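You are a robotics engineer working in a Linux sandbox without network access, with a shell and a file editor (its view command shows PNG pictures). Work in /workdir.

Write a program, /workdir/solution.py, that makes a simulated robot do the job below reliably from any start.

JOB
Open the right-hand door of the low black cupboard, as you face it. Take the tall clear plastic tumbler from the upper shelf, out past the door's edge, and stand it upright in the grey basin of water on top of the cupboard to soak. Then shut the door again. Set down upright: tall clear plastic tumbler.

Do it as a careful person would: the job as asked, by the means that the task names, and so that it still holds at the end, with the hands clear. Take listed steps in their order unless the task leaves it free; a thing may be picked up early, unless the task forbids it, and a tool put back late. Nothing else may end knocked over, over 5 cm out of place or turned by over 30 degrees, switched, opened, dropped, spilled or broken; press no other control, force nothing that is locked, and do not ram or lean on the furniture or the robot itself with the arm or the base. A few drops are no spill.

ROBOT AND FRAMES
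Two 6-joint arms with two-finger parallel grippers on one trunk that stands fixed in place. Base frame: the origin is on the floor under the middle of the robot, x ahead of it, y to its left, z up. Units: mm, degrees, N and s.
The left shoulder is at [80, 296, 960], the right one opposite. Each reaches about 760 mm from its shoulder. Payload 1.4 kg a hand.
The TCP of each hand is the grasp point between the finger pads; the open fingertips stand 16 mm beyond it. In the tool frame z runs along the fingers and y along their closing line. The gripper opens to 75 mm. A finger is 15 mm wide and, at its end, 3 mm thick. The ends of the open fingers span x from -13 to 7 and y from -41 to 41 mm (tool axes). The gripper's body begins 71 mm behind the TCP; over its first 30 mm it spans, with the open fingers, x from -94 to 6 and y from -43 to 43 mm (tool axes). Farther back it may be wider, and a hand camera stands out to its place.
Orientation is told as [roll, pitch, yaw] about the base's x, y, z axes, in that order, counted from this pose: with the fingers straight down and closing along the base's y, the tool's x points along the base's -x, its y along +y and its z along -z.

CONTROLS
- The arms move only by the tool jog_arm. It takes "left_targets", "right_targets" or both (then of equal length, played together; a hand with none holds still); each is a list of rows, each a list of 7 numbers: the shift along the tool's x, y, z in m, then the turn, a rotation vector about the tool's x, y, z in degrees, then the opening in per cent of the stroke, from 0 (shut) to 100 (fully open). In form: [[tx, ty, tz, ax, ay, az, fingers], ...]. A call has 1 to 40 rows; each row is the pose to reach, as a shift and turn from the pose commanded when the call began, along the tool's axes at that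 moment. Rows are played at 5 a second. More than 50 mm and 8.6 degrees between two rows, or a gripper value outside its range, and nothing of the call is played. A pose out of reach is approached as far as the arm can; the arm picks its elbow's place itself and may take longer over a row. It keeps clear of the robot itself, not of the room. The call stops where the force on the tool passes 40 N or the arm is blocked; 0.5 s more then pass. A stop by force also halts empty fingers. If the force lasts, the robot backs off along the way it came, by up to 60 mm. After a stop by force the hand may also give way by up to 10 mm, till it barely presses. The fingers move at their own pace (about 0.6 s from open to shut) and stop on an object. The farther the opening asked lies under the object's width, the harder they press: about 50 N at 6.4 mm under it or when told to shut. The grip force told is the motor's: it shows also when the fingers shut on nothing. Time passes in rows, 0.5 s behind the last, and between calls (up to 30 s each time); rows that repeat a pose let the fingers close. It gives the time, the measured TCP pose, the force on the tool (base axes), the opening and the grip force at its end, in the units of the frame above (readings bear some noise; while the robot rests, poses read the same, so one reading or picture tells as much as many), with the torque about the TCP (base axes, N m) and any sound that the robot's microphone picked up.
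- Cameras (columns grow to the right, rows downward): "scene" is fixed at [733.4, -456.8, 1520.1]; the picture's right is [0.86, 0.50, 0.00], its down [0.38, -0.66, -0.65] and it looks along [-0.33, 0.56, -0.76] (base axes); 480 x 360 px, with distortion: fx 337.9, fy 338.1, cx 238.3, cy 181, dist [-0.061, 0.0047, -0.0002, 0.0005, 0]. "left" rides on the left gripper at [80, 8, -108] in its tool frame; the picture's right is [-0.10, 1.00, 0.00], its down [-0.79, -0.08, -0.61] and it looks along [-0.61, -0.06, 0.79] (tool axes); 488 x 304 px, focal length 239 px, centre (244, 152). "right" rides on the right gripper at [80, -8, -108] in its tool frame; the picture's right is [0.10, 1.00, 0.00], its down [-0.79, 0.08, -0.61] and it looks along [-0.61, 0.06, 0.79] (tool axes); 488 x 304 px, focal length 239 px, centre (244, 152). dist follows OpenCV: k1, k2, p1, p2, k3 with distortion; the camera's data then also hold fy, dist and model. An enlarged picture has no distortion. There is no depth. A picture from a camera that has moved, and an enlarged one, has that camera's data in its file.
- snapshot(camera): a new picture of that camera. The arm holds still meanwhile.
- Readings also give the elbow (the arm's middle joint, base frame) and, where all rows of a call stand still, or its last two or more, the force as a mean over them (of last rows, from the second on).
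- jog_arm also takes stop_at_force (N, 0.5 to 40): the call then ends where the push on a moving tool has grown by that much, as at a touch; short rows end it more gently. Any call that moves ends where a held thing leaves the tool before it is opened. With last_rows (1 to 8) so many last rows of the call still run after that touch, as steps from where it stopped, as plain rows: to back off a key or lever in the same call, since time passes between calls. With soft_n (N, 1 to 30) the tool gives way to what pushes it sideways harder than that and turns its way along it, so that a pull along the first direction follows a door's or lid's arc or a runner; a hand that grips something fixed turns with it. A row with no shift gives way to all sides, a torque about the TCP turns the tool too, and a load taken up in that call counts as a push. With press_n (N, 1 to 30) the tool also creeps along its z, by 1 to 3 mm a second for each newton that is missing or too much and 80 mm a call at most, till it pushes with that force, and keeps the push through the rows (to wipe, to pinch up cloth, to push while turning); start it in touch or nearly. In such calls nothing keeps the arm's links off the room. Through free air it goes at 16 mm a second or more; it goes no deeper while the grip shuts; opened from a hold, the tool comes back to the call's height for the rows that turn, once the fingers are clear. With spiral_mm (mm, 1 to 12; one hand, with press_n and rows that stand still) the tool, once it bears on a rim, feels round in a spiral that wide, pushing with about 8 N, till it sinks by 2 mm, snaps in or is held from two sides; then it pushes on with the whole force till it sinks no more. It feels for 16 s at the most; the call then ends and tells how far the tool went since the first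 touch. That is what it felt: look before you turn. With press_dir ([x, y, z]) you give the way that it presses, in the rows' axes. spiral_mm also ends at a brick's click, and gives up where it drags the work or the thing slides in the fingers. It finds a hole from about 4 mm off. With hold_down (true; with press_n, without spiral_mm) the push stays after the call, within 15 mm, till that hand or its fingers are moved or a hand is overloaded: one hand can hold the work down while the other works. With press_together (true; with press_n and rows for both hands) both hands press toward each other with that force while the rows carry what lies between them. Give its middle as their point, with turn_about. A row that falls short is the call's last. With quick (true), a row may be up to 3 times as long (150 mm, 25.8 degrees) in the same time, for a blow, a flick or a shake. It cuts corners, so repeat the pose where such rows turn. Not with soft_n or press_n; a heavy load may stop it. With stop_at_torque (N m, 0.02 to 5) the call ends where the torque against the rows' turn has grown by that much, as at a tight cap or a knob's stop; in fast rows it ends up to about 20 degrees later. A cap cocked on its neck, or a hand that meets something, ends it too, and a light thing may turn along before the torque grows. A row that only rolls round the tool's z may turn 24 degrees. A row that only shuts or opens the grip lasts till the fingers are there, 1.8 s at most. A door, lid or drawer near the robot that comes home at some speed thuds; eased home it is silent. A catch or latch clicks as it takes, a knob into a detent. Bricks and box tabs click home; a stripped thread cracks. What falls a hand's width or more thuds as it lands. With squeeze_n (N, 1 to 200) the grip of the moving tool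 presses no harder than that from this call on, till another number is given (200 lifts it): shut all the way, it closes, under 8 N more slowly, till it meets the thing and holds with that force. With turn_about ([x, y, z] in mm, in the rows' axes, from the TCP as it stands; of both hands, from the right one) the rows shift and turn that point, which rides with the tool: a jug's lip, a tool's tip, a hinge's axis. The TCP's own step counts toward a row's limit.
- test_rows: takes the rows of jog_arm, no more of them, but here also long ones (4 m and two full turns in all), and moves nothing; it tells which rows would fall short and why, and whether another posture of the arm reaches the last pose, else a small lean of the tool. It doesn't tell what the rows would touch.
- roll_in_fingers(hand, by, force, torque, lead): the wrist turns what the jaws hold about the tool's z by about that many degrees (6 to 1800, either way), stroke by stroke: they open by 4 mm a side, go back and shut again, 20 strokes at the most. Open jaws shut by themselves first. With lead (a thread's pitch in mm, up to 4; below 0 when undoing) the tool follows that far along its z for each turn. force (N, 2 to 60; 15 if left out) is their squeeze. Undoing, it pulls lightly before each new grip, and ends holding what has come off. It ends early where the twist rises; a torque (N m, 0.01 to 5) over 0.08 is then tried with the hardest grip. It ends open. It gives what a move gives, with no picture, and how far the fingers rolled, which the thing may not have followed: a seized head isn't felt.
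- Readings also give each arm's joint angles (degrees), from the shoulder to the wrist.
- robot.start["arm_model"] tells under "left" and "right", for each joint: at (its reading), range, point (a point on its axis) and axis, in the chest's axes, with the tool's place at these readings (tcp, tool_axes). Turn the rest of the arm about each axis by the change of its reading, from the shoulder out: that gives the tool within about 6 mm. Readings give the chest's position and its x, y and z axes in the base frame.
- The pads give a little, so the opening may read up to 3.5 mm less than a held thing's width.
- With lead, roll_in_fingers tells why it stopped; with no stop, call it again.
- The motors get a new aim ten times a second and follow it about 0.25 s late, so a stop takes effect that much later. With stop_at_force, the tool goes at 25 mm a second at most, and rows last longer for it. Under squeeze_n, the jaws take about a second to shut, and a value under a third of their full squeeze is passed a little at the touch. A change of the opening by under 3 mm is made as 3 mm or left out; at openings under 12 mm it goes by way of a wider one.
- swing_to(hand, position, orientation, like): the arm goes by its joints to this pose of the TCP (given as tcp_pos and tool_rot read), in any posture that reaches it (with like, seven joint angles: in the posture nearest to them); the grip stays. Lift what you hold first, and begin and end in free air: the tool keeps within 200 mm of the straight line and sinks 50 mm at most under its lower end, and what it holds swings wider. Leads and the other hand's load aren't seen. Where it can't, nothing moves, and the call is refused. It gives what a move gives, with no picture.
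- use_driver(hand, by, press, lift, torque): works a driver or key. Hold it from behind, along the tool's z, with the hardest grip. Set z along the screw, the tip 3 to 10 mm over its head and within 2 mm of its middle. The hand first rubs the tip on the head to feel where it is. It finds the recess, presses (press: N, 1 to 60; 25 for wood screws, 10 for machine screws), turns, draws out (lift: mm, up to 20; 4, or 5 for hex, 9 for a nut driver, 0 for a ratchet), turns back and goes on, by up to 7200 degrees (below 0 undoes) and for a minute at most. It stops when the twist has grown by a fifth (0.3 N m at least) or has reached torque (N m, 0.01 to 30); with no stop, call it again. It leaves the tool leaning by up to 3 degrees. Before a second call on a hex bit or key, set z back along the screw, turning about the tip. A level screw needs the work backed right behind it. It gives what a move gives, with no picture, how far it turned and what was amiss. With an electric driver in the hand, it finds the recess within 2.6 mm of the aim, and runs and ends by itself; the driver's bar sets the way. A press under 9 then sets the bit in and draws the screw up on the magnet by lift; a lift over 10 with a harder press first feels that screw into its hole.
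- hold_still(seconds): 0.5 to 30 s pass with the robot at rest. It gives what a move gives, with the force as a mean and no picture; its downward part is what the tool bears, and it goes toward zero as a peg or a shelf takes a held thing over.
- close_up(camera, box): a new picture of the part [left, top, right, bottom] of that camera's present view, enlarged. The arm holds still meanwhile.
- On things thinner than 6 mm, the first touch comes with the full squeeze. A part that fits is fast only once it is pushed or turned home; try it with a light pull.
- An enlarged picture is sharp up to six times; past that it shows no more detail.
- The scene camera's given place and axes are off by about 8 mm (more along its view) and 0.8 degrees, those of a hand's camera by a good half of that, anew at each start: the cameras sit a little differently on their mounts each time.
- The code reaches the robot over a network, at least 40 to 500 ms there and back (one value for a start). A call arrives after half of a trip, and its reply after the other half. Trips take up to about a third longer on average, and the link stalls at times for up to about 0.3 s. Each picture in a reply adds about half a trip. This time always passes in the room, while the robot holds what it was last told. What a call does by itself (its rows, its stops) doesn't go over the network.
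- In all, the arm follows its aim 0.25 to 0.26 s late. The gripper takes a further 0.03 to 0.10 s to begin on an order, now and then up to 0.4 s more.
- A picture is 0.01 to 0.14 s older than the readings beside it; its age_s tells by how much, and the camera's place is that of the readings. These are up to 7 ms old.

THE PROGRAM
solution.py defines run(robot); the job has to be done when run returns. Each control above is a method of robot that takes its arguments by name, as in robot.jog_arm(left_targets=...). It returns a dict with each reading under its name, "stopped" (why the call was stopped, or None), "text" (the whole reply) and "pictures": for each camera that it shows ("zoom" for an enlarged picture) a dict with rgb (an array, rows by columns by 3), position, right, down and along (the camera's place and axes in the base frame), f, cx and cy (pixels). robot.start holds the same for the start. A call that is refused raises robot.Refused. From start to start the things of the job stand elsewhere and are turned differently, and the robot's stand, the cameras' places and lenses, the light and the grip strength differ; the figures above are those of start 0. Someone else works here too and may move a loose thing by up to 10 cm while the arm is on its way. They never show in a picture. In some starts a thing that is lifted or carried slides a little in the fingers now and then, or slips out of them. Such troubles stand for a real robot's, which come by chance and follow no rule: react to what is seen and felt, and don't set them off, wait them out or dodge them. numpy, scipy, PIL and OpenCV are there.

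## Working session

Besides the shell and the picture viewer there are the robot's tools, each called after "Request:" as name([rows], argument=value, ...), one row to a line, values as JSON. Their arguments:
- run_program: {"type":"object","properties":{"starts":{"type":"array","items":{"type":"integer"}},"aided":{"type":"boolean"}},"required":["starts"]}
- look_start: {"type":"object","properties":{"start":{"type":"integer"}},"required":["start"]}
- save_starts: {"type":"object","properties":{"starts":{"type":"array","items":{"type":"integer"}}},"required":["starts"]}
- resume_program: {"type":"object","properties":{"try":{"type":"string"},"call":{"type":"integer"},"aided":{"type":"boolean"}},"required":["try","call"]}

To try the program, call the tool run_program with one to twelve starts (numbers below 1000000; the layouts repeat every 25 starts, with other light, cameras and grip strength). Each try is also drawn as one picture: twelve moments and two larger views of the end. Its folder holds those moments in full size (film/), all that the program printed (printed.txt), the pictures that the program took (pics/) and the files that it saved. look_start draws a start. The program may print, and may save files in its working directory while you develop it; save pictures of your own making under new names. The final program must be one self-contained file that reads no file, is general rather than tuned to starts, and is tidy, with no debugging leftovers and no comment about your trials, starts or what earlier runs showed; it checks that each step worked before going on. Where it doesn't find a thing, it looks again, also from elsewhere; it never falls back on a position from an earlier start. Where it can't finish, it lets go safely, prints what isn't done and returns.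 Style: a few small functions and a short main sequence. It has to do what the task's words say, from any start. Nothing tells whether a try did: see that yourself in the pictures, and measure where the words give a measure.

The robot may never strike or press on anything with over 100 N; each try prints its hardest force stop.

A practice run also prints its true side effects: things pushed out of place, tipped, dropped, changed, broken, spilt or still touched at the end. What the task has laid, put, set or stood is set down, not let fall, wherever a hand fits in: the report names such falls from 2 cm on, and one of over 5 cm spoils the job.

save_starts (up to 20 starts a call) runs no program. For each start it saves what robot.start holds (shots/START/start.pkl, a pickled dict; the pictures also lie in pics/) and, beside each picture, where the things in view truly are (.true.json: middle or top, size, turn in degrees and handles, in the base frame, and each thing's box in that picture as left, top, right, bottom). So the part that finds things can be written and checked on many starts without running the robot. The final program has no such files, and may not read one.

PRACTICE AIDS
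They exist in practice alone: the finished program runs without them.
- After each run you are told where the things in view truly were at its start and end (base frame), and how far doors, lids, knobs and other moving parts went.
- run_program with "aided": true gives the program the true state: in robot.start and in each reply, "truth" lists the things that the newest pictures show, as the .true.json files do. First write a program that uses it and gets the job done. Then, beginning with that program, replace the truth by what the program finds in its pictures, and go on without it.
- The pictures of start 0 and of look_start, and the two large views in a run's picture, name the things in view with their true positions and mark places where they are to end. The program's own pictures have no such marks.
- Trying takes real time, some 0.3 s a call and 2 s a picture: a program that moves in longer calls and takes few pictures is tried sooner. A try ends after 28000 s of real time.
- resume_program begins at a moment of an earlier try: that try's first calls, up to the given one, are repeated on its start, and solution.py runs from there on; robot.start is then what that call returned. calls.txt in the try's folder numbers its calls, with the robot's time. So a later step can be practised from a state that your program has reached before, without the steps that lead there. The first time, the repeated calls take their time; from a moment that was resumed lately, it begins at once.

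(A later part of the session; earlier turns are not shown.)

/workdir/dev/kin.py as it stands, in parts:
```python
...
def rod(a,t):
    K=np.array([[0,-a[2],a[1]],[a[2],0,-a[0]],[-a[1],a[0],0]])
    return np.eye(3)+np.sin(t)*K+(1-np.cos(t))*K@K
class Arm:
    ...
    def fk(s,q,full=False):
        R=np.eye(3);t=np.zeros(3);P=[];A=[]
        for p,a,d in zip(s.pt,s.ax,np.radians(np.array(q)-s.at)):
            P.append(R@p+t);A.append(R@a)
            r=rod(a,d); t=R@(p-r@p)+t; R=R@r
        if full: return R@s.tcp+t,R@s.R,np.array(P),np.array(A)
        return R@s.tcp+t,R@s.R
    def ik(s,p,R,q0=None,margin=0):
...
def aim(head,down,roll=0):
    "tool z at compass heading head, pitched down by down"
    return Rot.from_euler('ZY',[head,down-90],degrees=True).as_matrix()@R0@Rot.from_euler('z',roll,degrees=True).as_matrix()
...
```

View /workdir/runs/004_start0/film.png

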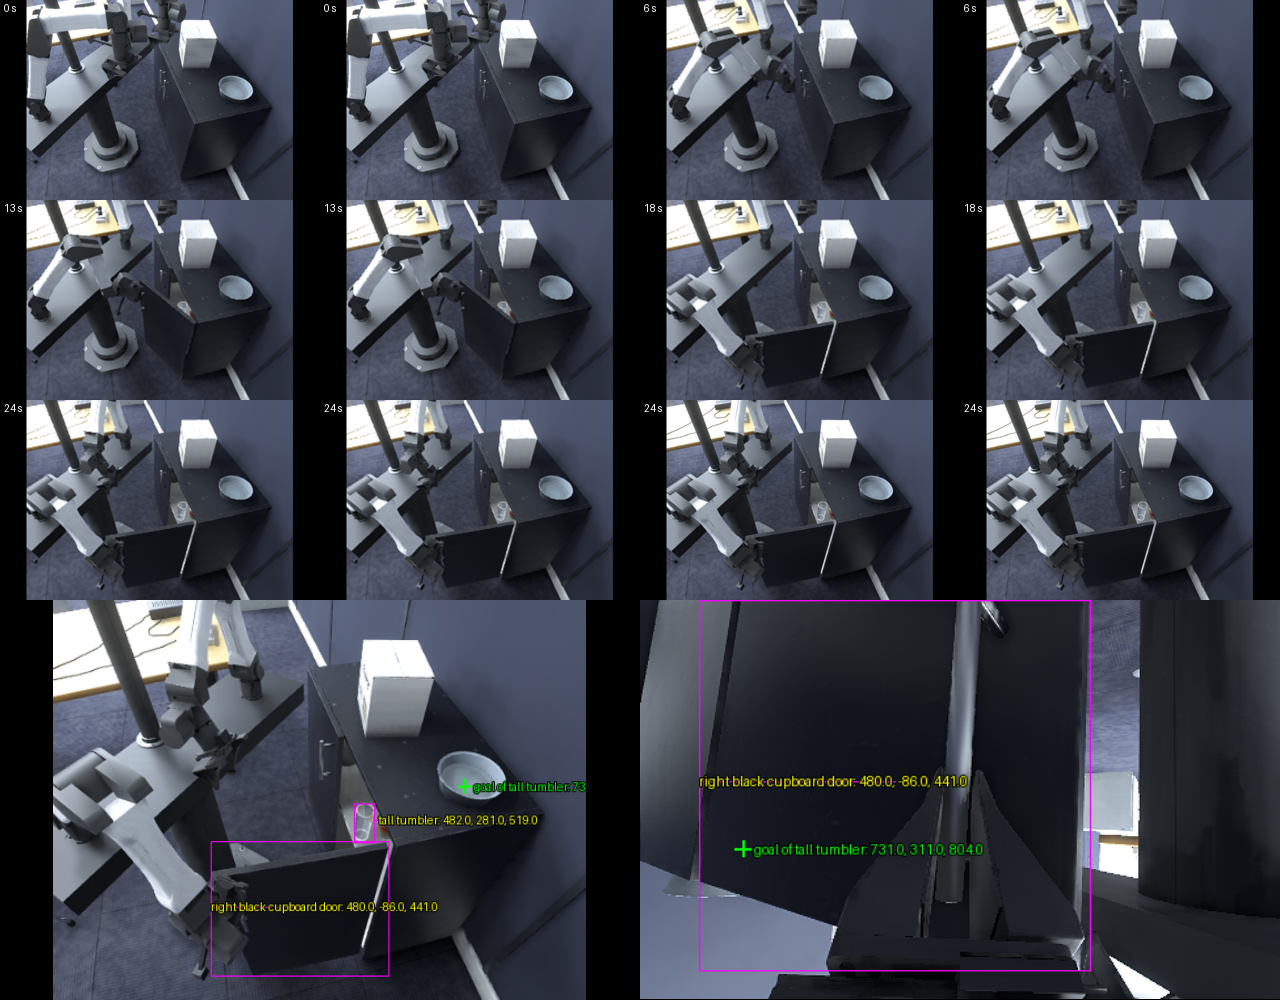

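```bash
cd /workdir/dev; cat > cam.py <<'E'
import numpy as np, cv2, pickle
def axes(c): return np.array([c['right'],c['down'],c['along']],float)
def proj(c,P):
    X=(np.asarray(P,float)-c['position'])@axes(c).T
    x=X[...,0]/X[...,2];y=X[...,1]/X[...,2]
    if 'dist' in c:
        k1,k2,p1,p2,k3=c['dist'];r=x*x+y*y;s=1+k1*r+k2*r*r+k3*r**3
        x,y=x*s+2*p1*x*y+p2*(r+2*x*x),y*s+p1*(r+2*y*y)+2*p2*x*y
    return np.stack([c['cx']+c['f']*x,c['cy']+c.get('fy',c['f'])*y],-1)
def ray(c,uv):
    uv=np.asarray(uv,float)
    K=np.array([[c['f'],0,c['cx']],[0,c.get('fy',c['f']),c['cy']],[0,0,1]])
    xy=cv2.undistortPoints(uv.reshape(-1,1,2),K,np.array(c.get('dist',np.zeros(5)),float)).reshape(uv.shape)
    d=np.concatenate([xy,np.ones(uv.shape[:-1]+(1,))],-1)@axes(c)
    return d/np.linalg.norm(d,axis=-1,keepdims=True)
def onz(c,uv,z):
    d=ray(c,uv);return c['position']+d*((z-c['position'][2])/d[...,2])[...,None]
def load(s): return pickle.load(open(f'/workdir/shots/{s}/start.pkl','rb'))
E
python3 -c "
from cam import *
np.set_printoptions(precision=0,suppress=True)
def cf(P,piv): 
    d=P[...,:2]-piv; return np.stack([d@np.array([-1,1])/2**.5,d@np.array([-1,-1])/2**.5],-1)
c=load(4)['pictures']['scene'];print(onz(c,[[20,335],[131,342]],893)); print(cf(onz(c,[[333,197],[403,134]],800),[704,41]))
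c=load(6)['pictures']['scene'];print(onz(c,[[3,292],[110,296]],893)); print(cf(onz(c,[[331,205],[400,145],[166,122]],800),[704,-29]))
c=load(11)['pictures']['scene'];print(onz(c,[[215,74],[180,57]],893));print(cf(onz(c,[[303,233],[451,211],[244,42]],800),[633,112]))
c=load(9)['pictures']['scene'];print(onz(c,[[43,62],[63,138],[337,48]],893));print(cf(onz(c,[[261,270],[406,328],[364,35]],800),[704,-29]))
c=load(15)['pictures']['scene'];print(onz(c,[[45,292]],893));print(cf(onz(c,[[313,216],[428,167],[202,87]],800),[669,6]))
"

```

```text
[[ -44. -427.  893.]
 [ 207. -432.  893.]]
[[   9.  -35.]
 [  17. -461.]]
[[ -58. -428.  893.]
 [ 180. -429.  893.]]
[[ -22.    4.]
 [  -9. -408.]
 [ 664.   91.]]
[[191. 398. 893.]
 [ 50. 407. 893.]]
[[   3.  -19.]
 [  -8. -400.]
 [ 813.  -36.]]
[[ -33. -404.  893.]
 [ 214. -407.  893.]
 [ 224.  408.  893.]]
[[ -12.  -27.]
 [   9. -445.]
 [ 787.  -28.]]
[[ 216. -440.  893.]]
[[ -13.   41.]
 [ -23. -391.]
 [ 790.   -5.]]
```

```bash
cd /workdir/dev; cat > col.py <<'E'
from kin import *
U=np.array([-1,1,0])/2**.5;N=np.array([-1,-1,0])/2**.5
def spheres(A,q):
    p,R,P,ax=A.fk(q,True)
    S=[];nm=[]
    def add(n,c,r): S.append([*c,r]);nm.append(n)
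    for t in np.linspace(.3,1,6): add('upper',P[1]+(P[2]-P[1])*t,30)
    add('elbow',P[2],45)
    d=P[3]-P[2];d/=np.linalg.norm(d);up=np.cross(d,ax[2])
    f=rod(ax[2],np.radians(13.8))@d   # forearm direction
    e2=P[3]-f*245
    add('elbow2',e2,42)
    for t in np.linspace(0,1,7): add('fore',e2+(P[3]-e2)*t,30)
    add('w5',P[3],42); add('w6',P[4],38); add('w6',P[4]+ax[4]*0,38)
    T=lambda x,y,z:p+R@[x,y,z]
    for z in(-110,-140,-170): add('grip',T(-44,0,z),33)
    for x in(-84,-44,-4):
        for y in(-35,35): add('plate',T(x,y,-82),12)
    add('cam',T(85,0,-118),22);add('rod',T(40,0,-130),10)
    for y in(-39,39): add('tip',T(-3,y,10),6);add('fing',T(-35,y,-35),10)
    return np.array(S),nm
def box(P,lo,hi):
    d=np.maximum(np.array(lo)-P,P-np.array(hi));return np.linalg.norm(np.maximum(d,0),axis=1)+np.minimum(d.max(1),0)
def clear(A,q,piv,th=0,basin=None,shelf=450):
    S,nm=spheres(A,q);P=S[:,:3];r=S[:,3];d=P-np.r_[piv,0]
    C=np.stack([d@U,d@N,d[:,2]],1)
    a=np.radians(th);Dr=np.stack([C[:,0]*np.cos(a)+C[:,1]*np.sin(a),-C[:,0]*np.sin(a)+C[:,1]*np.cos(a),C[:,2]],1)
    O={'plat':box(P,[-50,-410,855],[200,410,895]),'top':box(C,[0,-420,780],[800,-18,800]),'ldoor':box(C,[400,-18,80],[800,0,800]),
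       'lh':box(C,[438,0,585],[452,45,755]),'side':box(C,[0,-420,0],[18,-18,800]),'shelf':box(C,[0,-420,shelf-18],[800,-25,shelf]),
       'door':box(Dr,[0,-18,80],[397,0,797]),'ped':np.where(P[:,2]<870,np.hypot(P[:,0]-60,P[:,1])-55,999)}
    cc=np.r_[piv,0]+459*U-173*N;b=np.radians(-57);e=P-cc
    O['carton']=box(np.stack([e[:,0]*np.cos(b)+e[:,1]*np.sin(b),-e[:,0]*np.sin(b)+e[:,1]*np.cos(b),e[:,2]],1),[-100,-80,800],[100,80,1000])
    if basin is not None: O['basin']=np.hypot(np.maximum(np.hypot(*(P[:,:2]-basin).T)-84,0),np.maximum(P[:,2]-857,0))
    best=min(((v-r).min(),k,nm[(v-r).argmin()]) for k,v in O.items())
    return best
if __name__=='__main__':
    st=pickle.load(open('../shots/0/start.pkl','rb'))
    L=Arm(st,'left');np.set_printoptions(precision=0,suppress=True,linewidth=200)
    S,nm=spheres(L,L.at);print([(n,s) for n,s in zip(nm,S) if n in('elbow','elbow2','w5')])
    for piv in [(598,77),(633,41),(704,-29),(775,-29)]:
      for u in (276,180):
        t=np.r_[piv,550]+u*U-63*N;print('piv',piv,t)
        for dn in (10,20,30,40,50):
            o=''
            for hd in (-15,0,15,30,45,60):
                q,e=L.ik(t,aim(hd,dn),[10,70,120,-40,90,0],margin=2)
                c=clear(L,q,piv,90)
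                o+='%-22s'%('-' if e>1 else '%d %s/%s'%c)
            print(dn,o)
E
python3 col.py
```

```text
[('elbow', array([ 107.,  291., 1223.,   45.])), ('elbow2', array([ 116.,  290., 1282.,   42.])), ('w5', array([ 354.,  244., 1246.,   42.]))]
piv (598, 77) [447. 317. 550.]
10 -                     -                     -                     -                     -                     21 plat/upper         
20 -                     -                     -                     -                     26 plat/upper         36 plat/upper         
30 -                     -                     -                     35 plat/upper         40 plat/upper         44 plat/upper         
40 -12 ldoor/cam         10 ldoor/w5           25 top/w6             32 top/w6             37 top/w6             26 top/w5             
50 -14 ldoor/cam         3 top/fore            11 top/w6             13 top/w5             8 top/w5              -2 top/w5             
piv (598, 77) [515. 249. 550.]
10 -                     -                     -                     -                     6 plat/upper          11 plat/upper         
20 -                     -                     21 plat/upper         25 plat/upper         29 plat/upper         27 plat/upper         
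30 13 top/fore           34 top/fore           36 plat/upper         38 plat/upper         39 plat/upper         36 plat/upper         
40 7 top/fore            22 top/w6             28 top/w6             35 top/w6             32 top/w5             18 top/w5             
50 -13 top/w5            -2 top/w5             4 top/w5              5 top/w5              1 top/w5              -8 top/w5             
piv (633, 41) [482. 281. 550.]
10 -                     -                     -                     -                     7 plat/upper          21 plat/upper         
20 -                     -                     -                     23 plat/upper         30 plat/upper         35 plat/upper         
30 -28 lh/w5             -7 lh/w5              18 lh/w5              38 plat/upper         41 plat/upper         41 plat/upper         
40 -15 ldoor/w5          4 ldoor/w5            21 ldoor/w5           33 top/w6             36 top/w5             21 top/w5             
50 -14 ldoor/cam         0 ldoor/w5            7 top/w5              9 top/w5              4 top/w5              -6 top/w5             
piv (633, 41) [550. 213. 550.]
10 -                     -                     -                     -1 plat/upper         0 plat/upper          -23 plat/upper        
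20 20 plat/upper         20 plat/upper         21 plat/upper         22 plat/upper         22 plat/upper         0 plat/upper          
30 17 top/fore           34 plat/upper         35 plat/upper         35 plat/upper         34 plat/upper         17 plat/upper         
40 7 top/fore            22 top/w6             29 top/w6             35 top/w5             29 top/w5             16 top/w5             
50 -15 top/w5            -5 top/w5             1 top/w5              2 top/w5              -1 top/w5             -10 top/w5            
piv (704, -29) [553. 211. 550.]
10 -                     -                     -                     -2 plat/upper         -1 plat/upper         -30 plat/upper        
20 -37 lh/w5             -14 lh/w5             11 lh/w5              22 plat/upper         21 plat/upper         -2 plat/upper         
30 -37 lh/w5             -17 lh/w5             11 lh/w5              35 plat/upper         33 plat/upper         14 plat/upper         
40 -22 ldoor/w5          -4 ldoor/w5           13 ldoor/w5           35 top/w5             29 top/w5             16 top/w5             
50 -19 ldoor/w5          -6 ldoor/w5           1 top/w5              2 top/w5              -1 top/w5             -10 top/w5            
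piv (704, -29) [621. 143. 550.]
10 -6 plat/upper         -11 plat/upper        -20 plat/upper        -                     -                     -                     
20 12 plat/upper         8 plat/upper          3 plat/upper          -7 plat/upper         -                     -                     
30 23 plat/upper         22 plat/upper         17 plat/upper         6 plat/upper          -                     -                     
40 9 top/fore            21 top/w5             23 plat/upper         8 plat/upper          -                     -                     
50 -18 top/w5            -9 top/w5             -3 top/w5             -9 plat/upper         -                     -                     
piv (775, -29) [624. 211. 550.]
10 -27 ldoor/w6          -3 plat/upper         -8 plat/upper         -16 plat/upper        -                     -                     
20 -36 lh/w5             -11 lh/w5             12 plat/upper         6 plat/upper          -7 plat/upper         -                     
30 -36 lh/w5             -15 lh/w5             13 lh/w5              20 plat/upper         4 plat/upper          -                     
40 -21 ldoor/w5          -2 ldoor/w5           16 ldoor/w5           24 plat/upper         6 plat/upper          -                     
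50 -19 ldoor/w5          -4 ldoor/w5           2 top/w5              4 top/w5              -                     -                     
piv (775, -29) [692. 143. 550.]
10 -                     -                     -                     -                     -                     -                     
20 -15 plat/upper        -                     -                     -                     -                     -                     
30 -11 plat/upper        -                     -                     -                     -                     -                     
40 -                     -                     -                     -                     -                     -                     
50 -                     -                     -                     -                     -                     -                     
```

```bash
cd /workdir/dev; cat > an1.py <<'E'
from col import *
st=pickle.load(open('../shots/0/start.pkl','rb'))
L=Arm(st,'left');A=Arm(st,'right');np.set_printoptions(precision=0,suppress=True,linewidth=200)
def hp(piv,th,r=352,o=38,z=720):
    a=np.radians(135+th);u=np.array([np.cos(a),np.sin(a),0]);n=np.array([-u[1],u[0],0])
    return np.r_[piv,z]+r*u+o*n
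# reach margin at the shut door
for piv in [(633,112),(669,77),(598,77),(704,41),(775,-29)]:
  for z in (700,720):
    o=''
    for dn in (10,15,20,25,30,35):
        h=hp(piv,0,z=z);b=np.degrees(np.arctan2(h[1]+300,h[0]-60));R=aim(b,dn)
        m=-1
        for ex in range(0,100,5):
            q,e=A.ik(h+ex*np.array([np.cos(np.radians(b)),np.sin(np.radians(b)),0]),R,[60,70,70,-20,90,0])
            if e>1:break
            m=ex
        q,e=A.ik(h,R,[60,70,70,-20,90,0])
        S,nm=spheres(A,q);c=(box(S[:,:3],[-50,-410,855],[200,410,895])-S[:,3])
        o+=' d%d:%d(%d %s)'%(dn,m,c.min(),nm[c.argmin()])
    print(piv,z,'b %.0f'%b,o)
# arc
for piv in [(598,77),(633,112),(633,41),(704,-29),(775,-29)]:
    print(piv)
    for th in range(0,91,15):
        h=hp(piv,th);o=''
        for dn in (20,30,45):
            r=[]
            for hd in range(20,130,5):
                q,e=A.ik(h,aim(hd,dn),[40,60,110,-20,80,0],margin=8)
                if e>1: continue
                S,nm=spheres(A,q);c=(box(S[:,:3],[-50,-410,855],[200,410,895])-S[:,3]).min()
                if c>15:r.append(hd)
            o+='  d%d:%s'%(dn,(r[0],r[-1]) if r else None)
        print('  ',th,h,'normal',45+th,o)
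E
python3 an1.py
```

```text
(633, 112) 700 b 65  d10:35(0 fore) d15:30(3 fore) d20:25(9 fore) d25:20(17 fore) d30:10(22 elbow) d35:0(-11 elbow)
(633, 112) 720 b 65  d10:40(2 fore) d15:35(11 fore) d20:30(15 fore) d25:25(22 fore) d30:15(30 fore) d35:0(15 elbow)
(669, 77) 700 b 61  d10:50(22 fore) d15:45(25 fore) d20:40(32 fore) d25:35(40 fore) d30:25(43 upper) d35:15(36 elbow)
(669, 77) 720 b 61  d10:55(24 fore) d15:50(32 fore) d20:45(38 fore) d25:40(45 fore) d30:30(48 upper) d35:15(45 upper)
(598, 77) 700 b 66  d10:80(-16 fore) d15:80(-9 fore) d20:75(-7 fore) d25:65(0 fore) d30:55(5 w5) d35:45(11 w5)
(598, 77) 720 b 66  d10:85(-11 fore) d15:85(-9 fore) d20:80(-2 w5) d25:70(0 w5) d30:60(5 w5) d35:50(11 w5)
(704, 41) 700 b 57  d10:60(41 elbow) d15:60(44 upper) d20:55(46 upper) d25:50(48 upper) d30:40(48 upper) d35:25(46 upper)
(704, 41) 720 b 57  d10:65(45 fore) d15:65(49 upper) d20:60(51 upper) d25:50(53 upper) d30:40(52 upper) d35:30(51 upper)
(775, -29) 700 b 48  d10:75(43 upper) d15:70(47 upper) d20:65(50 upper) d25:60(51 upper) d30:50(52 upper) d35:40(51 upper)
(775, -29) 720 b 48  d10:80(49 upper) d15:75(52 upper) d20:70(55 upper) d25:65(56 upper) d30:55(56 upper) d35:40(55 upper)
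(598, 77)
   0 [322. 299. 720.] normal 45   d20:(80, 115)  d30:(75, 110)  d45:(55, 95)
   15 [274. 220. 720.] normal 60   d20:(100, 125)  d30:(100, 125)  d45:(90, 125)
   30 [248. 131. 720.] normal 75   d20:(110, 125)  d30:(110, 125)  d45:None
   45 [246.  39. 720.] normal 90   d20:(115, 125)  d30:(110, 125)  d45:None
   60 [268. -51. 720.] normal 105   d20:(105, 120)  d30:(100, 125)  d45:(95, 125)
   75 [ 312. -132.  720.] normal 120   d20:(85, 100)  d30:(85, 110)  d45:(75, 120)
   90 [ 376. -199.  720.] normal 135   d20:(65, 85)  d30:(60, 95)  d45:(30, 105)
(633, 112)
   0 [357. 334. 720.] normal 45   d20:(65, 90)  d30:(55, 85)  d45:None
   15 [309. 255. 720.] normal 60   d20:(85, 125)  d30:(80, 125)  d45:(65, 120)
   30 [283. 166. 720.] normal 75   d20:(100, 125)  d30:(95, 125)  d45:(85, 125)
   45 [281.  74. 720.] normal 90   d20:(100, 125)  d30:(100, 125)  d45:(90, 125)
   60 [303. -16. 720.] normal 105   d20:(95, 120)  d30:(90, 125)  d45:(80, 125)
   75 [347. -97. 720.] normal 120   d20:(80, 105)  d30:(75, 115)  d45:(55, 125)
   90 [ 411. -164.  720.] normal 135   d20:(60, 95)  d30:(45, 100)  d45:(20, 110)
(633, 41)
   0 [357. 263. 720.] normal 45   d20:(65, 120)  d30:(55, 115)  d45:(20, 105)
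   15 [309. 184. 720.] normal 60   d20:(85, 125)  d30:(85, 125)  d45:(70, 125)
   30 [283.  95. 720.] normal 75   d20:(100, 125)  d30:(100, 125)  d45:(90, 125)
   45 [281.   3. 720.] normal 90   d20:(100, 125)  d30:(100, 125)  d45:(90, 125)
   60 [303. -87. 720.] normal 105   d20:(90, 110)  d30:(90, 115)  d45:(80, 125)
   75 [ 347. -168.  720.] normal 120   d20:(75, 95)  d30:(70, 100)  d45:(55, 110)
   90 [ 411. -235.  720.] normal 135   d20:(50, 80)  d30:(40, 90)  d45:(20, 100)
(704, -29)
   0 [428. 193. 720.] normal 45   d20:(20, 115)  d30:(20, 115)  d45:(20, 105)
   15 [380. 114. 720.] normal 60   d20:(60, 125)  d30:(50, 125)  d45:(20, 125)
   30 [354.  25. 720.] normal 75   d20:(75, 125)  d30:(70, 125)  d45:(35, 125)
   45 [352. -67. 720.] normal 90   d20:(80, 110)  d30:(70, 120)  d45:(50, 125)
   60 [ 374. -157.  720.] normal 105   d20:(70, 95)  d30:(60, 100)  d45:(30, 115)
   75 [ 418. -238.  720.] normal 120   d20:(50, 80)  d30:(35, 90)  d45:(20, 100)
   90 [ 482. -305.  720.] normal 135   d20:(30, 75)  d30:(20, 80)  d45:(20, 90)
(775, -29)
   0 [499. 193. 720.] normal 45   d20:(20, 100)  d30:(20, 95)  d45:(25, 75)
   15 [451. 114. 720.] normal 60   d20:(20, 115)  d30:(20, 115)  d45:(20, 115)
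   30 [425.  25. 720.] normal 75   d20:(35, 120)  d30:(20, 125)  d45:(20, 125)
   45 [423. -67. 720.] normal 90   d20:(60, 110)  d30:(20, 115)  d45:(20, 125)
   60 [ 445. -157.  720.] normal 105   d20:(50, 95)  d30:(20, 100)  d45:(20, 110)
   75 [ 489. -238.  720.] normal 120   d20:(35, 85)  d30:(20, 90)  d45:(20, 100)
   90 [ 553. -305.  720.] normal 135   d20:(20, 80)  d30:(20, 85)  d45:(20, 90)
```

```bash
cd /workdir/dev; python3 -c "
from cam import *
np.set_printoptions(precision=0,suppress=True)
def tri(obs):
    A=np.zeros((3,3));b=np.zeros(3)
    for s,uv in obs:
        c=load(s)['pictures']['scene'];d=ray(c,uv);M=np.eye(3)-np.outer(d,d);A+=M;b+=M@c['position']
    X=np.linalg.solve(A,b);return X,[proj(load(s)['pictures']['scene'],X)-uv for s,uv in obs]
print(tri([(4,[131,342]),(6,[110,296]),(9,[63,138]),(15,[45,292]),(13,[45,265]),(19,[104,322]),(21,[80,345]),(22,[132,342])]))
print(tri([(4,[20,335]),(6,[3,292]),(9,[43,62]),(19,[13,308]),(22,[15,332])]))
print(tri([(9,[337,48]),(11,[215,74]),(0,[228,75])]))
"

```

```text
(array([ 174., -426.,  836.]), [array([-9.,  7.]), array([ 3., 13.]), array([-2., -3.]), array([-1.,  3.]), array([16.,  1.]), array([17.,  8.]), array([-28., -32.]), array([ 10., -12.])])
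(array([ -76., -415.,  855.]), [array([-5.,  1.]), array([1., 4.]), array([-1., -5.]), array([2., 0.]), array([ 8., -3.])])
(array([202., 402., 889.]), [array([-5., -5.]), array([4., 2.]), array([3., 0.])])
```

```bash
cd /workdir/dev; cat > ov.py <<'E'
from cam import *
import json,sys
def wire(lo,hi):
    import itertools
    V=np.array(list(itertools.product(*zip(lo,hi))),float)
    return [(V[i],V[j]) for i in range(8) for j in range(i) if (V[i]!=V[j]).sum()==1]
def draw(im,c,E,k,col):
    for a,b in E:
        P=a+(b-a)*np.linspace(0,1,20)[:,None]
        ok=((P-c['position'])@c['along'])>20
        uv=proj(c,P)
        ok&=np.abs(uv-[c['cx'],c['cy']]).max(1)<600
        if ok.sum()>1: cv2.polylines(im,[((uv[ok]+.5)*k*16).astype(np.int32)],False,col,1,cv2.LINE_AA,4)
U=np.array([-1,1,0])/2**.5;N=np.array([-1,-1,0])/2**.5
def pivot(s):
    for c in ('scene','left','right'):
        for t in json.load(open(f'/workdir/shots/{s}/pics/000_{c}.true.json'))['things']:
            if 'right black' in t['name']: return np.array(t['pivot'][:2])
def cup(piv):
    f=lambda v:np.r_[piv,0]+v[0]*U+v[1]*N+[0,0,v[2]]
    return [(f(a),f(b)) for a,b in wire([0,-420,0],[800,0,800])+[([352,38,590],[352,38,750]),([446,38,590],[446,38,750])]]
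if __name__=='__main__':
    out=[]
    for s in (9,15,19,22):
        c=load(s)['pictures']['scene'];k=2
        im=cv2.resize((255*(c['rgb']/255.)**.6).astype(np.uint8),None,fx=k,fy=k,interpolation=cv2.INTER_CUBIC)
        draw(im,c,wire([-70,-420,850],[180,420,890]),k,(255,0,0));draw(im,c,cup(pivot(s)),k,(0,255,0))
        out.append(im)
    cv2.imwrite('../pics/ov.png',np.vstack([np.hstack(out[:2]),np.hstack(out[2:])])[...,::-1])
E
python3 ov.py
```

```text
(no output)
```

View /workdir/pics/ov.png

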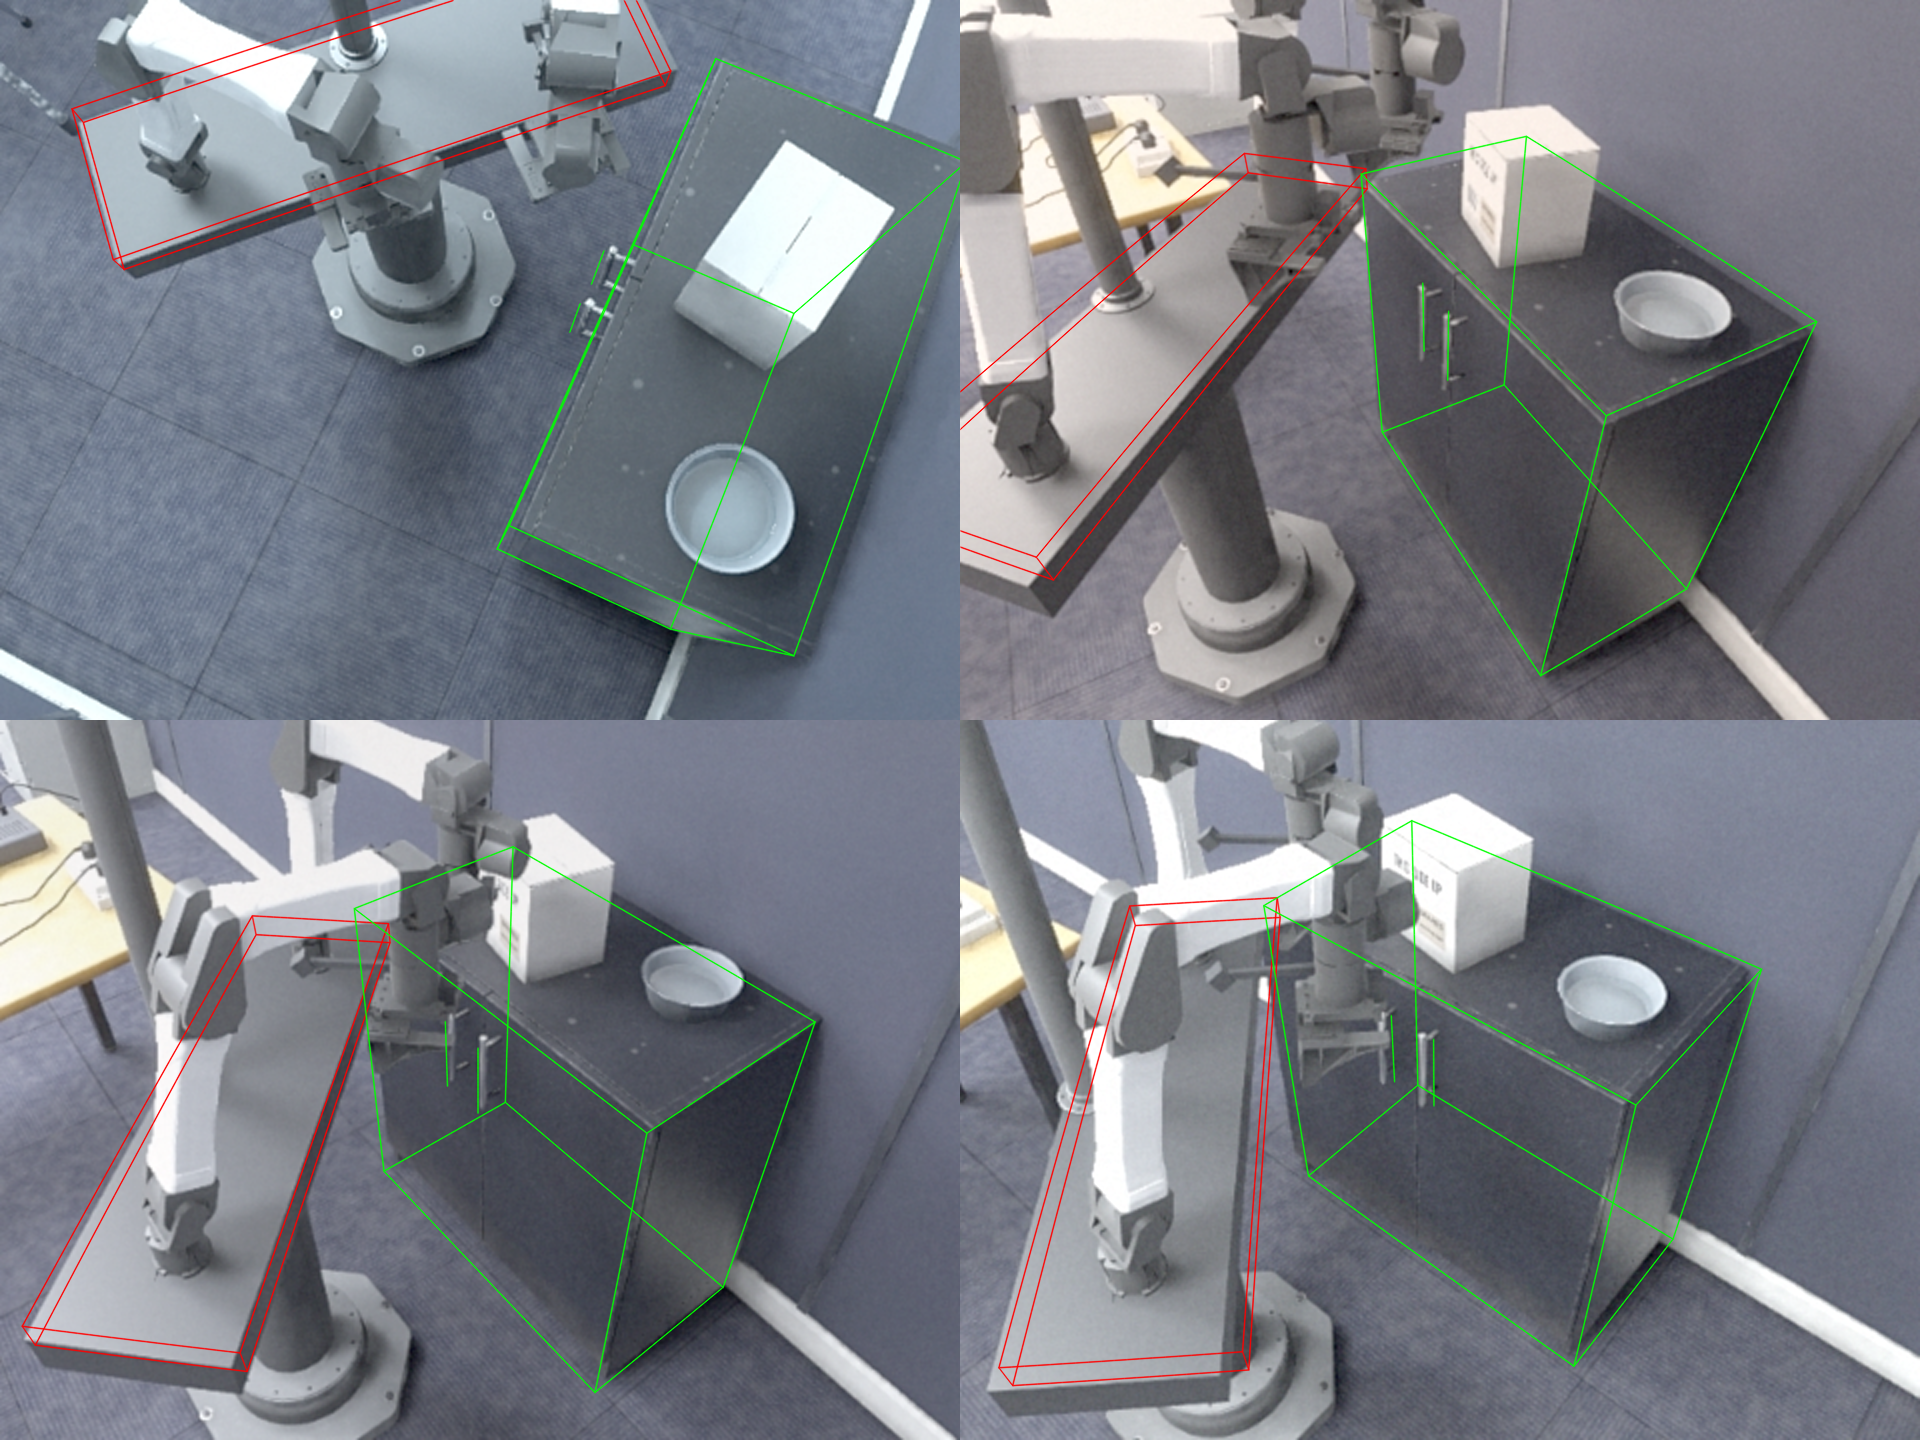

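```bash
cd /workdir/dev; sed -i 's/\[-50,-410,855\],\[200,410,895\]/[-80,-430,820],[162,430,875]/g' col.py an1.py; cat > an2.py <<'E'
from col import *
st=pickle.load(open('../shots/0/start.pkl','rb'))
L=Arm(st,'left');A=Arm(st,'right');np.set_printoptions(precision=0,suppress=True,linewidth=200)
def hp(piv,th,r=352,o=38,z=715):
    a=np.radians(135+th);u=np.array([np.cos(a),np.sin(a),0]);n=np.array([-u[1],u[0],0])
    return np.r_[piv,z]+r*u+o*n
for piv in [(598,77),(633,112),(633,41),(704,41),(704,-29),(775,-29)]:
    print(piv);q=[60,70,70,-20,90,0]
    for th in range(0,91,10):
        h=hp(piv,th);hd=np.interp(th,[0,30,60,90],[70,100,100,75]);dn=np.interp(th,[0,40,90],[25,35,40])
        q,e=A.ik(h,aim(hd,dn),q)
        S,nm=spheres(A,q);c=(box(S[:,:3],[-80,-430,820],[162,430,875])-S[:,3])
        print('  ',th,h,hd,'e%.0f'%e,q,'marg %d'%np.minimum(q-A.rng[:,0],A.rng[:,1]-q).min(),'plat %d'%c.min(),nm[c.argmin()],'%d %s %s'%clear(A,q,piv,th))
E
python3 an2.py
```

```text
(598, 77)
   0 [322. 299. 715.] 70.0 e0 [ 65.  74.  74. -33.  86.  -2.] marg 43 plat 45 w5 6 door tip
   10 [288. 248. 715.] 80.0 e0 [ 64.  65.  94. -40.  76.  -8.] marg 47 plat 33 w5 6 door tip
   20 [263. 191. 715.] 90.0 e0 [ 61.  58. 109. -43.  65. -15.] marg 44 plat 29 w5 6 door tip
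   30 [248. 131. 715.] 100.0 e0 [ 57.  52. 120. -40.  55. -27.] marg 47 plat 35 w5 6 door tip
   40 [244.  70. 715.] 100.0 e0 [ 52.  46. 132. -42.  53. -32.] marg 43 plat 32 w5 12 door tip
   50 [251.   8. 715.] 100.0 e0 [ 44.  43. 141. -41.  48. -41.] marg 34 plat 39 w5 18 door tip
   60 [268. -51. 715.] 100.0 e0 [ 33.  39. 144. -30.  42. -55.] marg 31 plat 61 plate 18 door tip
   70 [ 295. -106.  715.] 91.66666666666667 e0 [ 21.  38. 146. -26.  42. -61.] marg 29 plat 76 w5 7 door tip
   80 [ 331. -156.  715.] 83.33333333333333 e0 [  9.  38. 143. -19.  42. -65.] marg 32 plat 100 w5 -1 door tip
   90 [ 376. -199.  715.] 75.0 e0 [  1.  39. 136. -13.  43. -66.] marg 38 plat 116 upper -6 door tip
(633, 112)
   0 [357. 334. 715.] 70.0 e0 [ 64.  85.  49. -19.  84.  -3.] marg 32 plat 61 upper 6 door tip
   10 [323. 283. 715.] 80.0 e0 [ 62.  72.  76. -29.  74.  -8.] marg 46 plat 66 w5 6 door tip
   20 [298. 226. 715.] 90.0 e0 [ 60.  63.  94. -33.  64. -16.] marg 54 plat 62 w5 6 door tip
   30 [283. 166. 715.] 100.0 e0 [ 55.  57. 106. -30.  54. -28.] marg 51 plat 69 w5 6 door tip
   40 [279. 105. 715.] 100.0 e0 [ 51.  50. 119. -32.  52. -33.] marg 49 plat 65 w5 12 door tip
   50 [286.  43. 715.] 100.0 e0 [ 44.  46. 128. -32.  48. -41.] marg 45 plat 72 w5 18 door tip
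   60 [303. -16. 715.] 100.0 e0 [ 34.  43. 132. -24.  43. -53.] marg 41 plat 93 w5 18 door tip
   70 [330. -71. 715.] 91.66666666666667 e0 [ 25.  41. 136. -23.  43. -56.] marg 39 plat 105 w5 7 door tip
   80 [ 366. -121.  715.] 83.33333333333333 e0 [ 15.  41. 134. -19.  44. -58.] marg 40 plat 115 upper -1 door tip
   90 [ 411. -164.  715.] 75.0 e0 [  7.  42. 128. -15.  45. -58.] marg 42 plat 113 upper -6 door tip
(633, 41)
   0 [357. 263. 715.] 70.0 e0 [ 60.  71.  80. -36.  81.  -4.] marg 46 plat 74 w5 6 door tip
   10 [323. 212. 715.] 80.0 e0 [ 58.  63.  98. -42.  71. -11.] marg 45 plat 62 w5 6 door tip
   20 [298. 155. 715.] 90.0 e0 [ 54.  56. 112. -43.  60. -20.] marg 45 plat 58 w5 6 door tip
   30 [283.  95. 715.] 100.0 e0 [ 49.  51. 121. -36.  49. -34.] marg 47 plat 66 w5 6 door tip
   40 [279.  34. 715.] 100.0 e0 [ 43.  45. 131. -35.  47. -41.] marg 43 plat 65 w5 12 door tip
   50 [286. -28. 715.] 100.0 e0 [ 34.  42. 138. -29.  42. -53.] marg 37 plat 76 w5 18 door tip
   60 [303. -87. 715.] 100.0 e0 [ 23.  40. 137. -13.  39. -70.] marg 36 plat 96 plate 18 door tip
   70 [ 330. -142.  715.] 91.66666666666667 e0 [ 11.  39. 137.  -8.  39. -75.] marg 36 plat 116 upper 7 door tip
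   80 [ 366. -192.  715.] 83.33333333333333 e0 [  1.  40. 132.  -2.  40. -77.] marg 37 plat 115 upper -1 door tip
   90 [ 411. -235.  715.] 75.0 e0 [ -5.  43. 124.   2.  41. -75.] marg 38 plat 113 upper -6 door tip
(704, 41)
   0 [428. 263. 715.] 70.0 e0 [ 54.  79.  63. -26.  75.  -7.] marg 39 plat 70 upper 6 door tip
   10 [394. 212. 715.] 80.0 e0 [ 51.  68.  84. -31.  65. -14.] marg 49 plat 84 upper 6 door tip
   20 [369. 155. 715.] 90.0 e0 [ 47.  61.  98. -30.  54. -25.] marg 51 plat 93 upper 6 door tip
   30 [354.  95. 715.] 100.0 e0 [ 42.  55. 106. -20.  44. -41.] marg 42 plat 100 upper 6 door tip
   40 [350.  34. 715.] 100.0 e0 [ 36.  50. 115. -17.  43. -50.] marg 40 plat 106 upper 12 door tip
   50 [357. -28. 715.] 100.0 e0 [ 28.  47. 120.  -9.  40. -62.] marg 37 plat 109 upper 18 door tip
   60 [374. -87. 715.] 100.0 e0 [ 18.  46. 118.   5.  38. -77.] marg 35 plat 109 upper 18 door tip
   70 [ 401. -142.  715.] 91.66666666666667 e0 [  9.  46. 118.   7.  39. -78.] marg 36 plat 110 upper 7 door tip
   80 [ 437. -192.  715.] 83.33333333333333 e0 [  1.  48. 113.  10.  40. -78.] marg 37 plat 108 upper -1 door tip
   90 [ 482. -235.  715.] 75.0 e0 [ -4.  51. 104.  12.  41. -74.] marg 39 plat 104 upper -6 door tip
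(704, -29)
   0 [428. 193. 715.] 70.0 e0 [ 49.  69.  86. -38.  71.  -9.] marg 49 plat 83 upper 6 door tip
   10 [394. 142. 715.] 80.0 e0 [ 45.  61. 101. -41.  60. -18.] marg 47 plat 93 upper 6 door tip
   20 [369.  85. 715.] 90.0 e0 [ 40.  55. 112. -35.  49. -30.] marg 46 plat 100 upper 6 door tip
   30 [354.  25. 715.] 100.0 e0 [ 34.  50. 116. -19.  39. -51.] marg 37 plat 105 upper 6 door tip
   40 [350. -36. 715.] 100.0 e0 [ 27.  46. 122. -11.  38. -63.] marg 36 plat 110 upper 12 door tip
   50 [357. -98. 715.] 100.0 e0 [ 17.  45. 123.   3.  37. -79.] marg 34 plat 111 upper 18 door tip
   60 [ 374. -157.  715.] 100.0 e0 [  7.  47. 117.  21.  37. -96.] marg 22 plat 109 upper 18 door tip
   70 [ 401. -212.  715.] 91.66666666666667 e0 [ -3.  48. 113.  25.  38. -97.] marg 20 plat 108 upper 7 door tip
   80 [ 437. -262.  715.] 83.33333333333333 e0 [-10.  50. 106.  27.  39. -95.] marg 23 plat 105 upper -1 door tip
   90 [ 482. -305.  715.] 75.0 e0 [-14.  55.  96.  29.  40. -89.] marg 29 plat 101 upper -6 door tip
(775, -29)
   0 [499. 193. 715.] 70.0 e0 [ 43.  77.  65. -25.  66. -12.] marg 40 plat 72 upper 6 door tip
   10 [465. 142. 715.] 80.0 e0 [ 40.  68.  83. -27.  55. -21.] marg 49 plat 84 upper 6 door tip
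   20 [440.  85. 715.] 90.0 e0 [ 35.  62.  93. -20.  45. -36.] marg 42 plat 92 upper 6 door tip
   30 [425.  25. 715.] 100.0 e0 [ 29.  58.  96.  -0.  37. -58.] marg 34 plat 97 upper 6 door tip
   40 [421. -36. 715.] 100.0 e0 [ 22.  54. 102.   8.  37. -70.] marg 34 plat 101 upper 12 door tip
   50 [428. -98. 715.] 100.0 e0 [ 14.  53. 101.  20.  36. -83.] marg 34 plat 102 upper 18 door tip
   60 [ 445. -157.  715.] 100.0 e0 [  5.  56.  94.  36.  37. -98.] marg 20 plat 99 upper 18 door tip
   70 [ 472. -212.  715.] 91.66666666666667 e0 [ -2.  57.  91.  37.  38. -96.] marg 21 plat 97 upper 7 door tip
   80 [ 508. -262.  715.] 83.33333333333333 e0 [ -8.  61.  83.  38.  39. -92.] marg 25 plat 94 upper -1 door tip
   90 [ 553. -305.  715.] 75.0 e0 [-12.  66.  70.  40.  40. -86.] marg 32 plat 87 upper -6 door tip
```

```bash
cd /workdir/dev; sed -i 's/z=715/z=680/; s/\[70,100,100,75\]/[68,100,102,85]/; s/\[25,35,40\]/[20,25,28]/; s/range(0,91,10)/range(0,91,15)/' an2.py; python3 an2.py
```

```text
(598, 77)
   0 [322. 299. 680.] 68.0 e0 [ 66.  82.  72. -44.  88.  -1.] marg 36 plat 34 fore 7 door tip
   15 [274. 220. 680.] 84.0 e0 [ 62.  71. 101. -58.  70.  -8.] marg 29 plat 24 w5 6 door tip
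   30 [248. 131. 680.] 100.0 e0 [ 55.  64. 119. -61.  49. -22.] marg 26 plat 31 w5 6 door tip
   45 [246.  39. 680.] 101.0 e0 [ 45.  60. 135. -65.  41. -33.] marg 22 plat 27 w5 14 door tip
   60 [268. -51. 680.] 102.0 e0 [ 27.  55. 140. -44.  30. -58.] marg 28 plat 59 w5 19 door tip
   75 [ 312. -132.  680.] 93.5 e0 [  9.  53. 136. -20.  28. -79.] marg 25 plat 102 upper 5 door tip
   90 [ 376. -199.  680.] 85.0 e0 [ -5.  55. 123.   2.  28. -89.] marg 25 plat 101 upper -4 door tip
(633, 112)
   0 [357. 334. 680.] 68.0 e0 [ 64.  92.  47. -29.  86.  -1.] marg 25 plat 32 elbow 7 door tip
   15 [309. 255. 680.] 84.0 e0 [ 61.  76.  86. -48.  68.  -9.] marg 40 plat 57 w5 6 door tip
   30 [283. 166. 680.] 100.0 e0 [ 54.  67. 106. -50.  48. -23.] marg 37 plat 65 w5 6 door tip
   45 [281.  74. 680.] 101.0 e0 [ 45.  61. 124. -54.  41. -33.] marg 33 plat 62 w5 14 door tip
   60 [303. -16. 680.] 102.0 e0 [ 30.  57. 130. -39.  32. -53.] marg 29 plat 91 w5 19 door tip
   75 [347. -97. 680.] 93.5 e0 [ 14.  55. 129. -24.  29. -67.] marg 27 plat 100 upper 5 door tip
   90 [ 411. -164.  680.] 85.0 e0 [  2.  56. 118.  -7.  29. -76.] marg 26 plat 99 upper -4 door tip
(633, 41)
   0 [357. 263. 680.] 68.0 e0 [ 61.  79.  79. -48.  83.  -3.] marg 38 plat 63 fore 7 door tip
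   15 [309. 184. 680.] 84.0 e0 [ 56.  70. 105. -60.  64. -11.] marg 28 plat 53 w5 6 door tip
   30 [283.  95. 680.] 100.0 e0 [ 47.  63. 120. -57.  43. -28.] marg 30 plat 61 w5 6 door tip
   45 [281.   3. 680.] 101.0 e0 [ 35.  58. 134. -53.  34. -44.] marg 32 plat 62 w5 14 door tip
   60 [303. -87. 680.] 102.0 e0 [ 18.  54. 132. -17.  27. -77.] marg 24 plat 101 upper 19 door tip
   75 [ 347. -168.  680.] 93.5 e0 [  1.  55. 124.   7.  27. -96.] marg 22 plat 100 upper 5 door tip
   90 [ 411. -235.  680.] 85.0 e0 [ -10.   59.  109.   22.   28. -101.] marg 17 plat 95 upper -4 door tip
(704, 41)
   0 [428. 263. 680.] 68.0 e0 [ 54.  86.  62. -37.  77.  -5.] marg 32 plat 60 upper 7 door tip
   15 [380. 184. 680.] 84.0 e0 [ 49.  73.  91. -48.  57. -15.] marg 39 plat 77 upper 6 door tip
   30 [354.  95. 680.] 100.0 e0 [ 40.  66. 106. -40.  37. -35.] marg 35 plat 87 upper 6 door tip
   45 [352.   3. 680.] 101.0 e0 [ 29.  60. 117. -29.  31. -53.] marg 28 plat 95 upper 14 door tip
   60 [374. -87. 680.] 102.0 e0 [ 14.  59. 112.   5.  26. -85.] marg 24 plat 96 upper 19 door tip
   75 [ 418. -168.  680.] 93.5 e0 [  1.  61. 104.  21.  27. -96.] marg 21 plat 93 upper 5 door tip
   90 [ 482. -235.  680.] 85.0 e0 [ -8.  67.  87.  32.  28. -97.] marg 20 plat 86 upper -4 door tip
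(704, -29)
   0 [428. 193. 680.] 68.0 e0 [ 49.  77.  85. -51.  72.  -7.] marg 37 plat 72 upper 7 door tip
   15 [380. 114. 680.] 84.0 e0 [ 42.  69. 106. -57.  52. -18.] marg 31 plat 84 upper 6 door tip
   30 [354.  25. 680.] 100.0 e0 [ 31.  62. 116. -37.  31. -46.] marg 29 plat 92 upper 6 door tip
   45 [352. -67. 680.] 101.0 e0 [ 18.  57. 120. -12.  26. -74.] marg 24 plat 98 upper 14 door tip
   60 [ 374. -157.  680.] 102.0 e0 [   3.   61.  106.   31.   28. -110.] marg 7 plat 93 upper 19 door tip
   75 [ 418. -238.  680.] 93.5 e1 [ -10.   65.   94.   46.   30. -118.] marg 0 plat 88 upper 5 door tip
   90 [ 482. -305.  680.] 85.0 e0 [ -18.   73.   73.   56.   31. -116.] marg 2 plat 77 upper -4 door tip
(775, -29)
   0 [499. 193. 680.] 68.0 e0 [ 43.  85.  64. -37.  67.  -9.] marg 33 plat 62 upper 7 door tip
   15 [451. 114. 680.] 84.0 e0 [ 36.  73.  89. -42.  47. -22.] marg 44 plat 77 upper 6 door tip
   30 [425.  25. 680.] 100.0 e0 [ 26.  67.  96. -15.  29. -54.] marg 26 plat 86 upper 6 door tip
   45 [423. -67. 680.] 101.0 e0 [ 15.  64.  98.  10.  26. -81.] marg 23 plat 90 upper 14 door tip
   60 [ 445. -157.  680.] 102.0 e0 [   2.   70.   82.   47.   28. -111.] marg 6 plat 82 upper 19 door tip
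   75 [ 489. -238.  680.] 93.5 e0 [  -9.   76.   68.   59.   29. -115.] marg 2 plat 74 upper 5 door tip
   90 [ 553. -305.  680.] 85.0 e0 [ -15.   92.   30.   76.   30. -111.] marg 7 plat 51 upper -4 door tip
```

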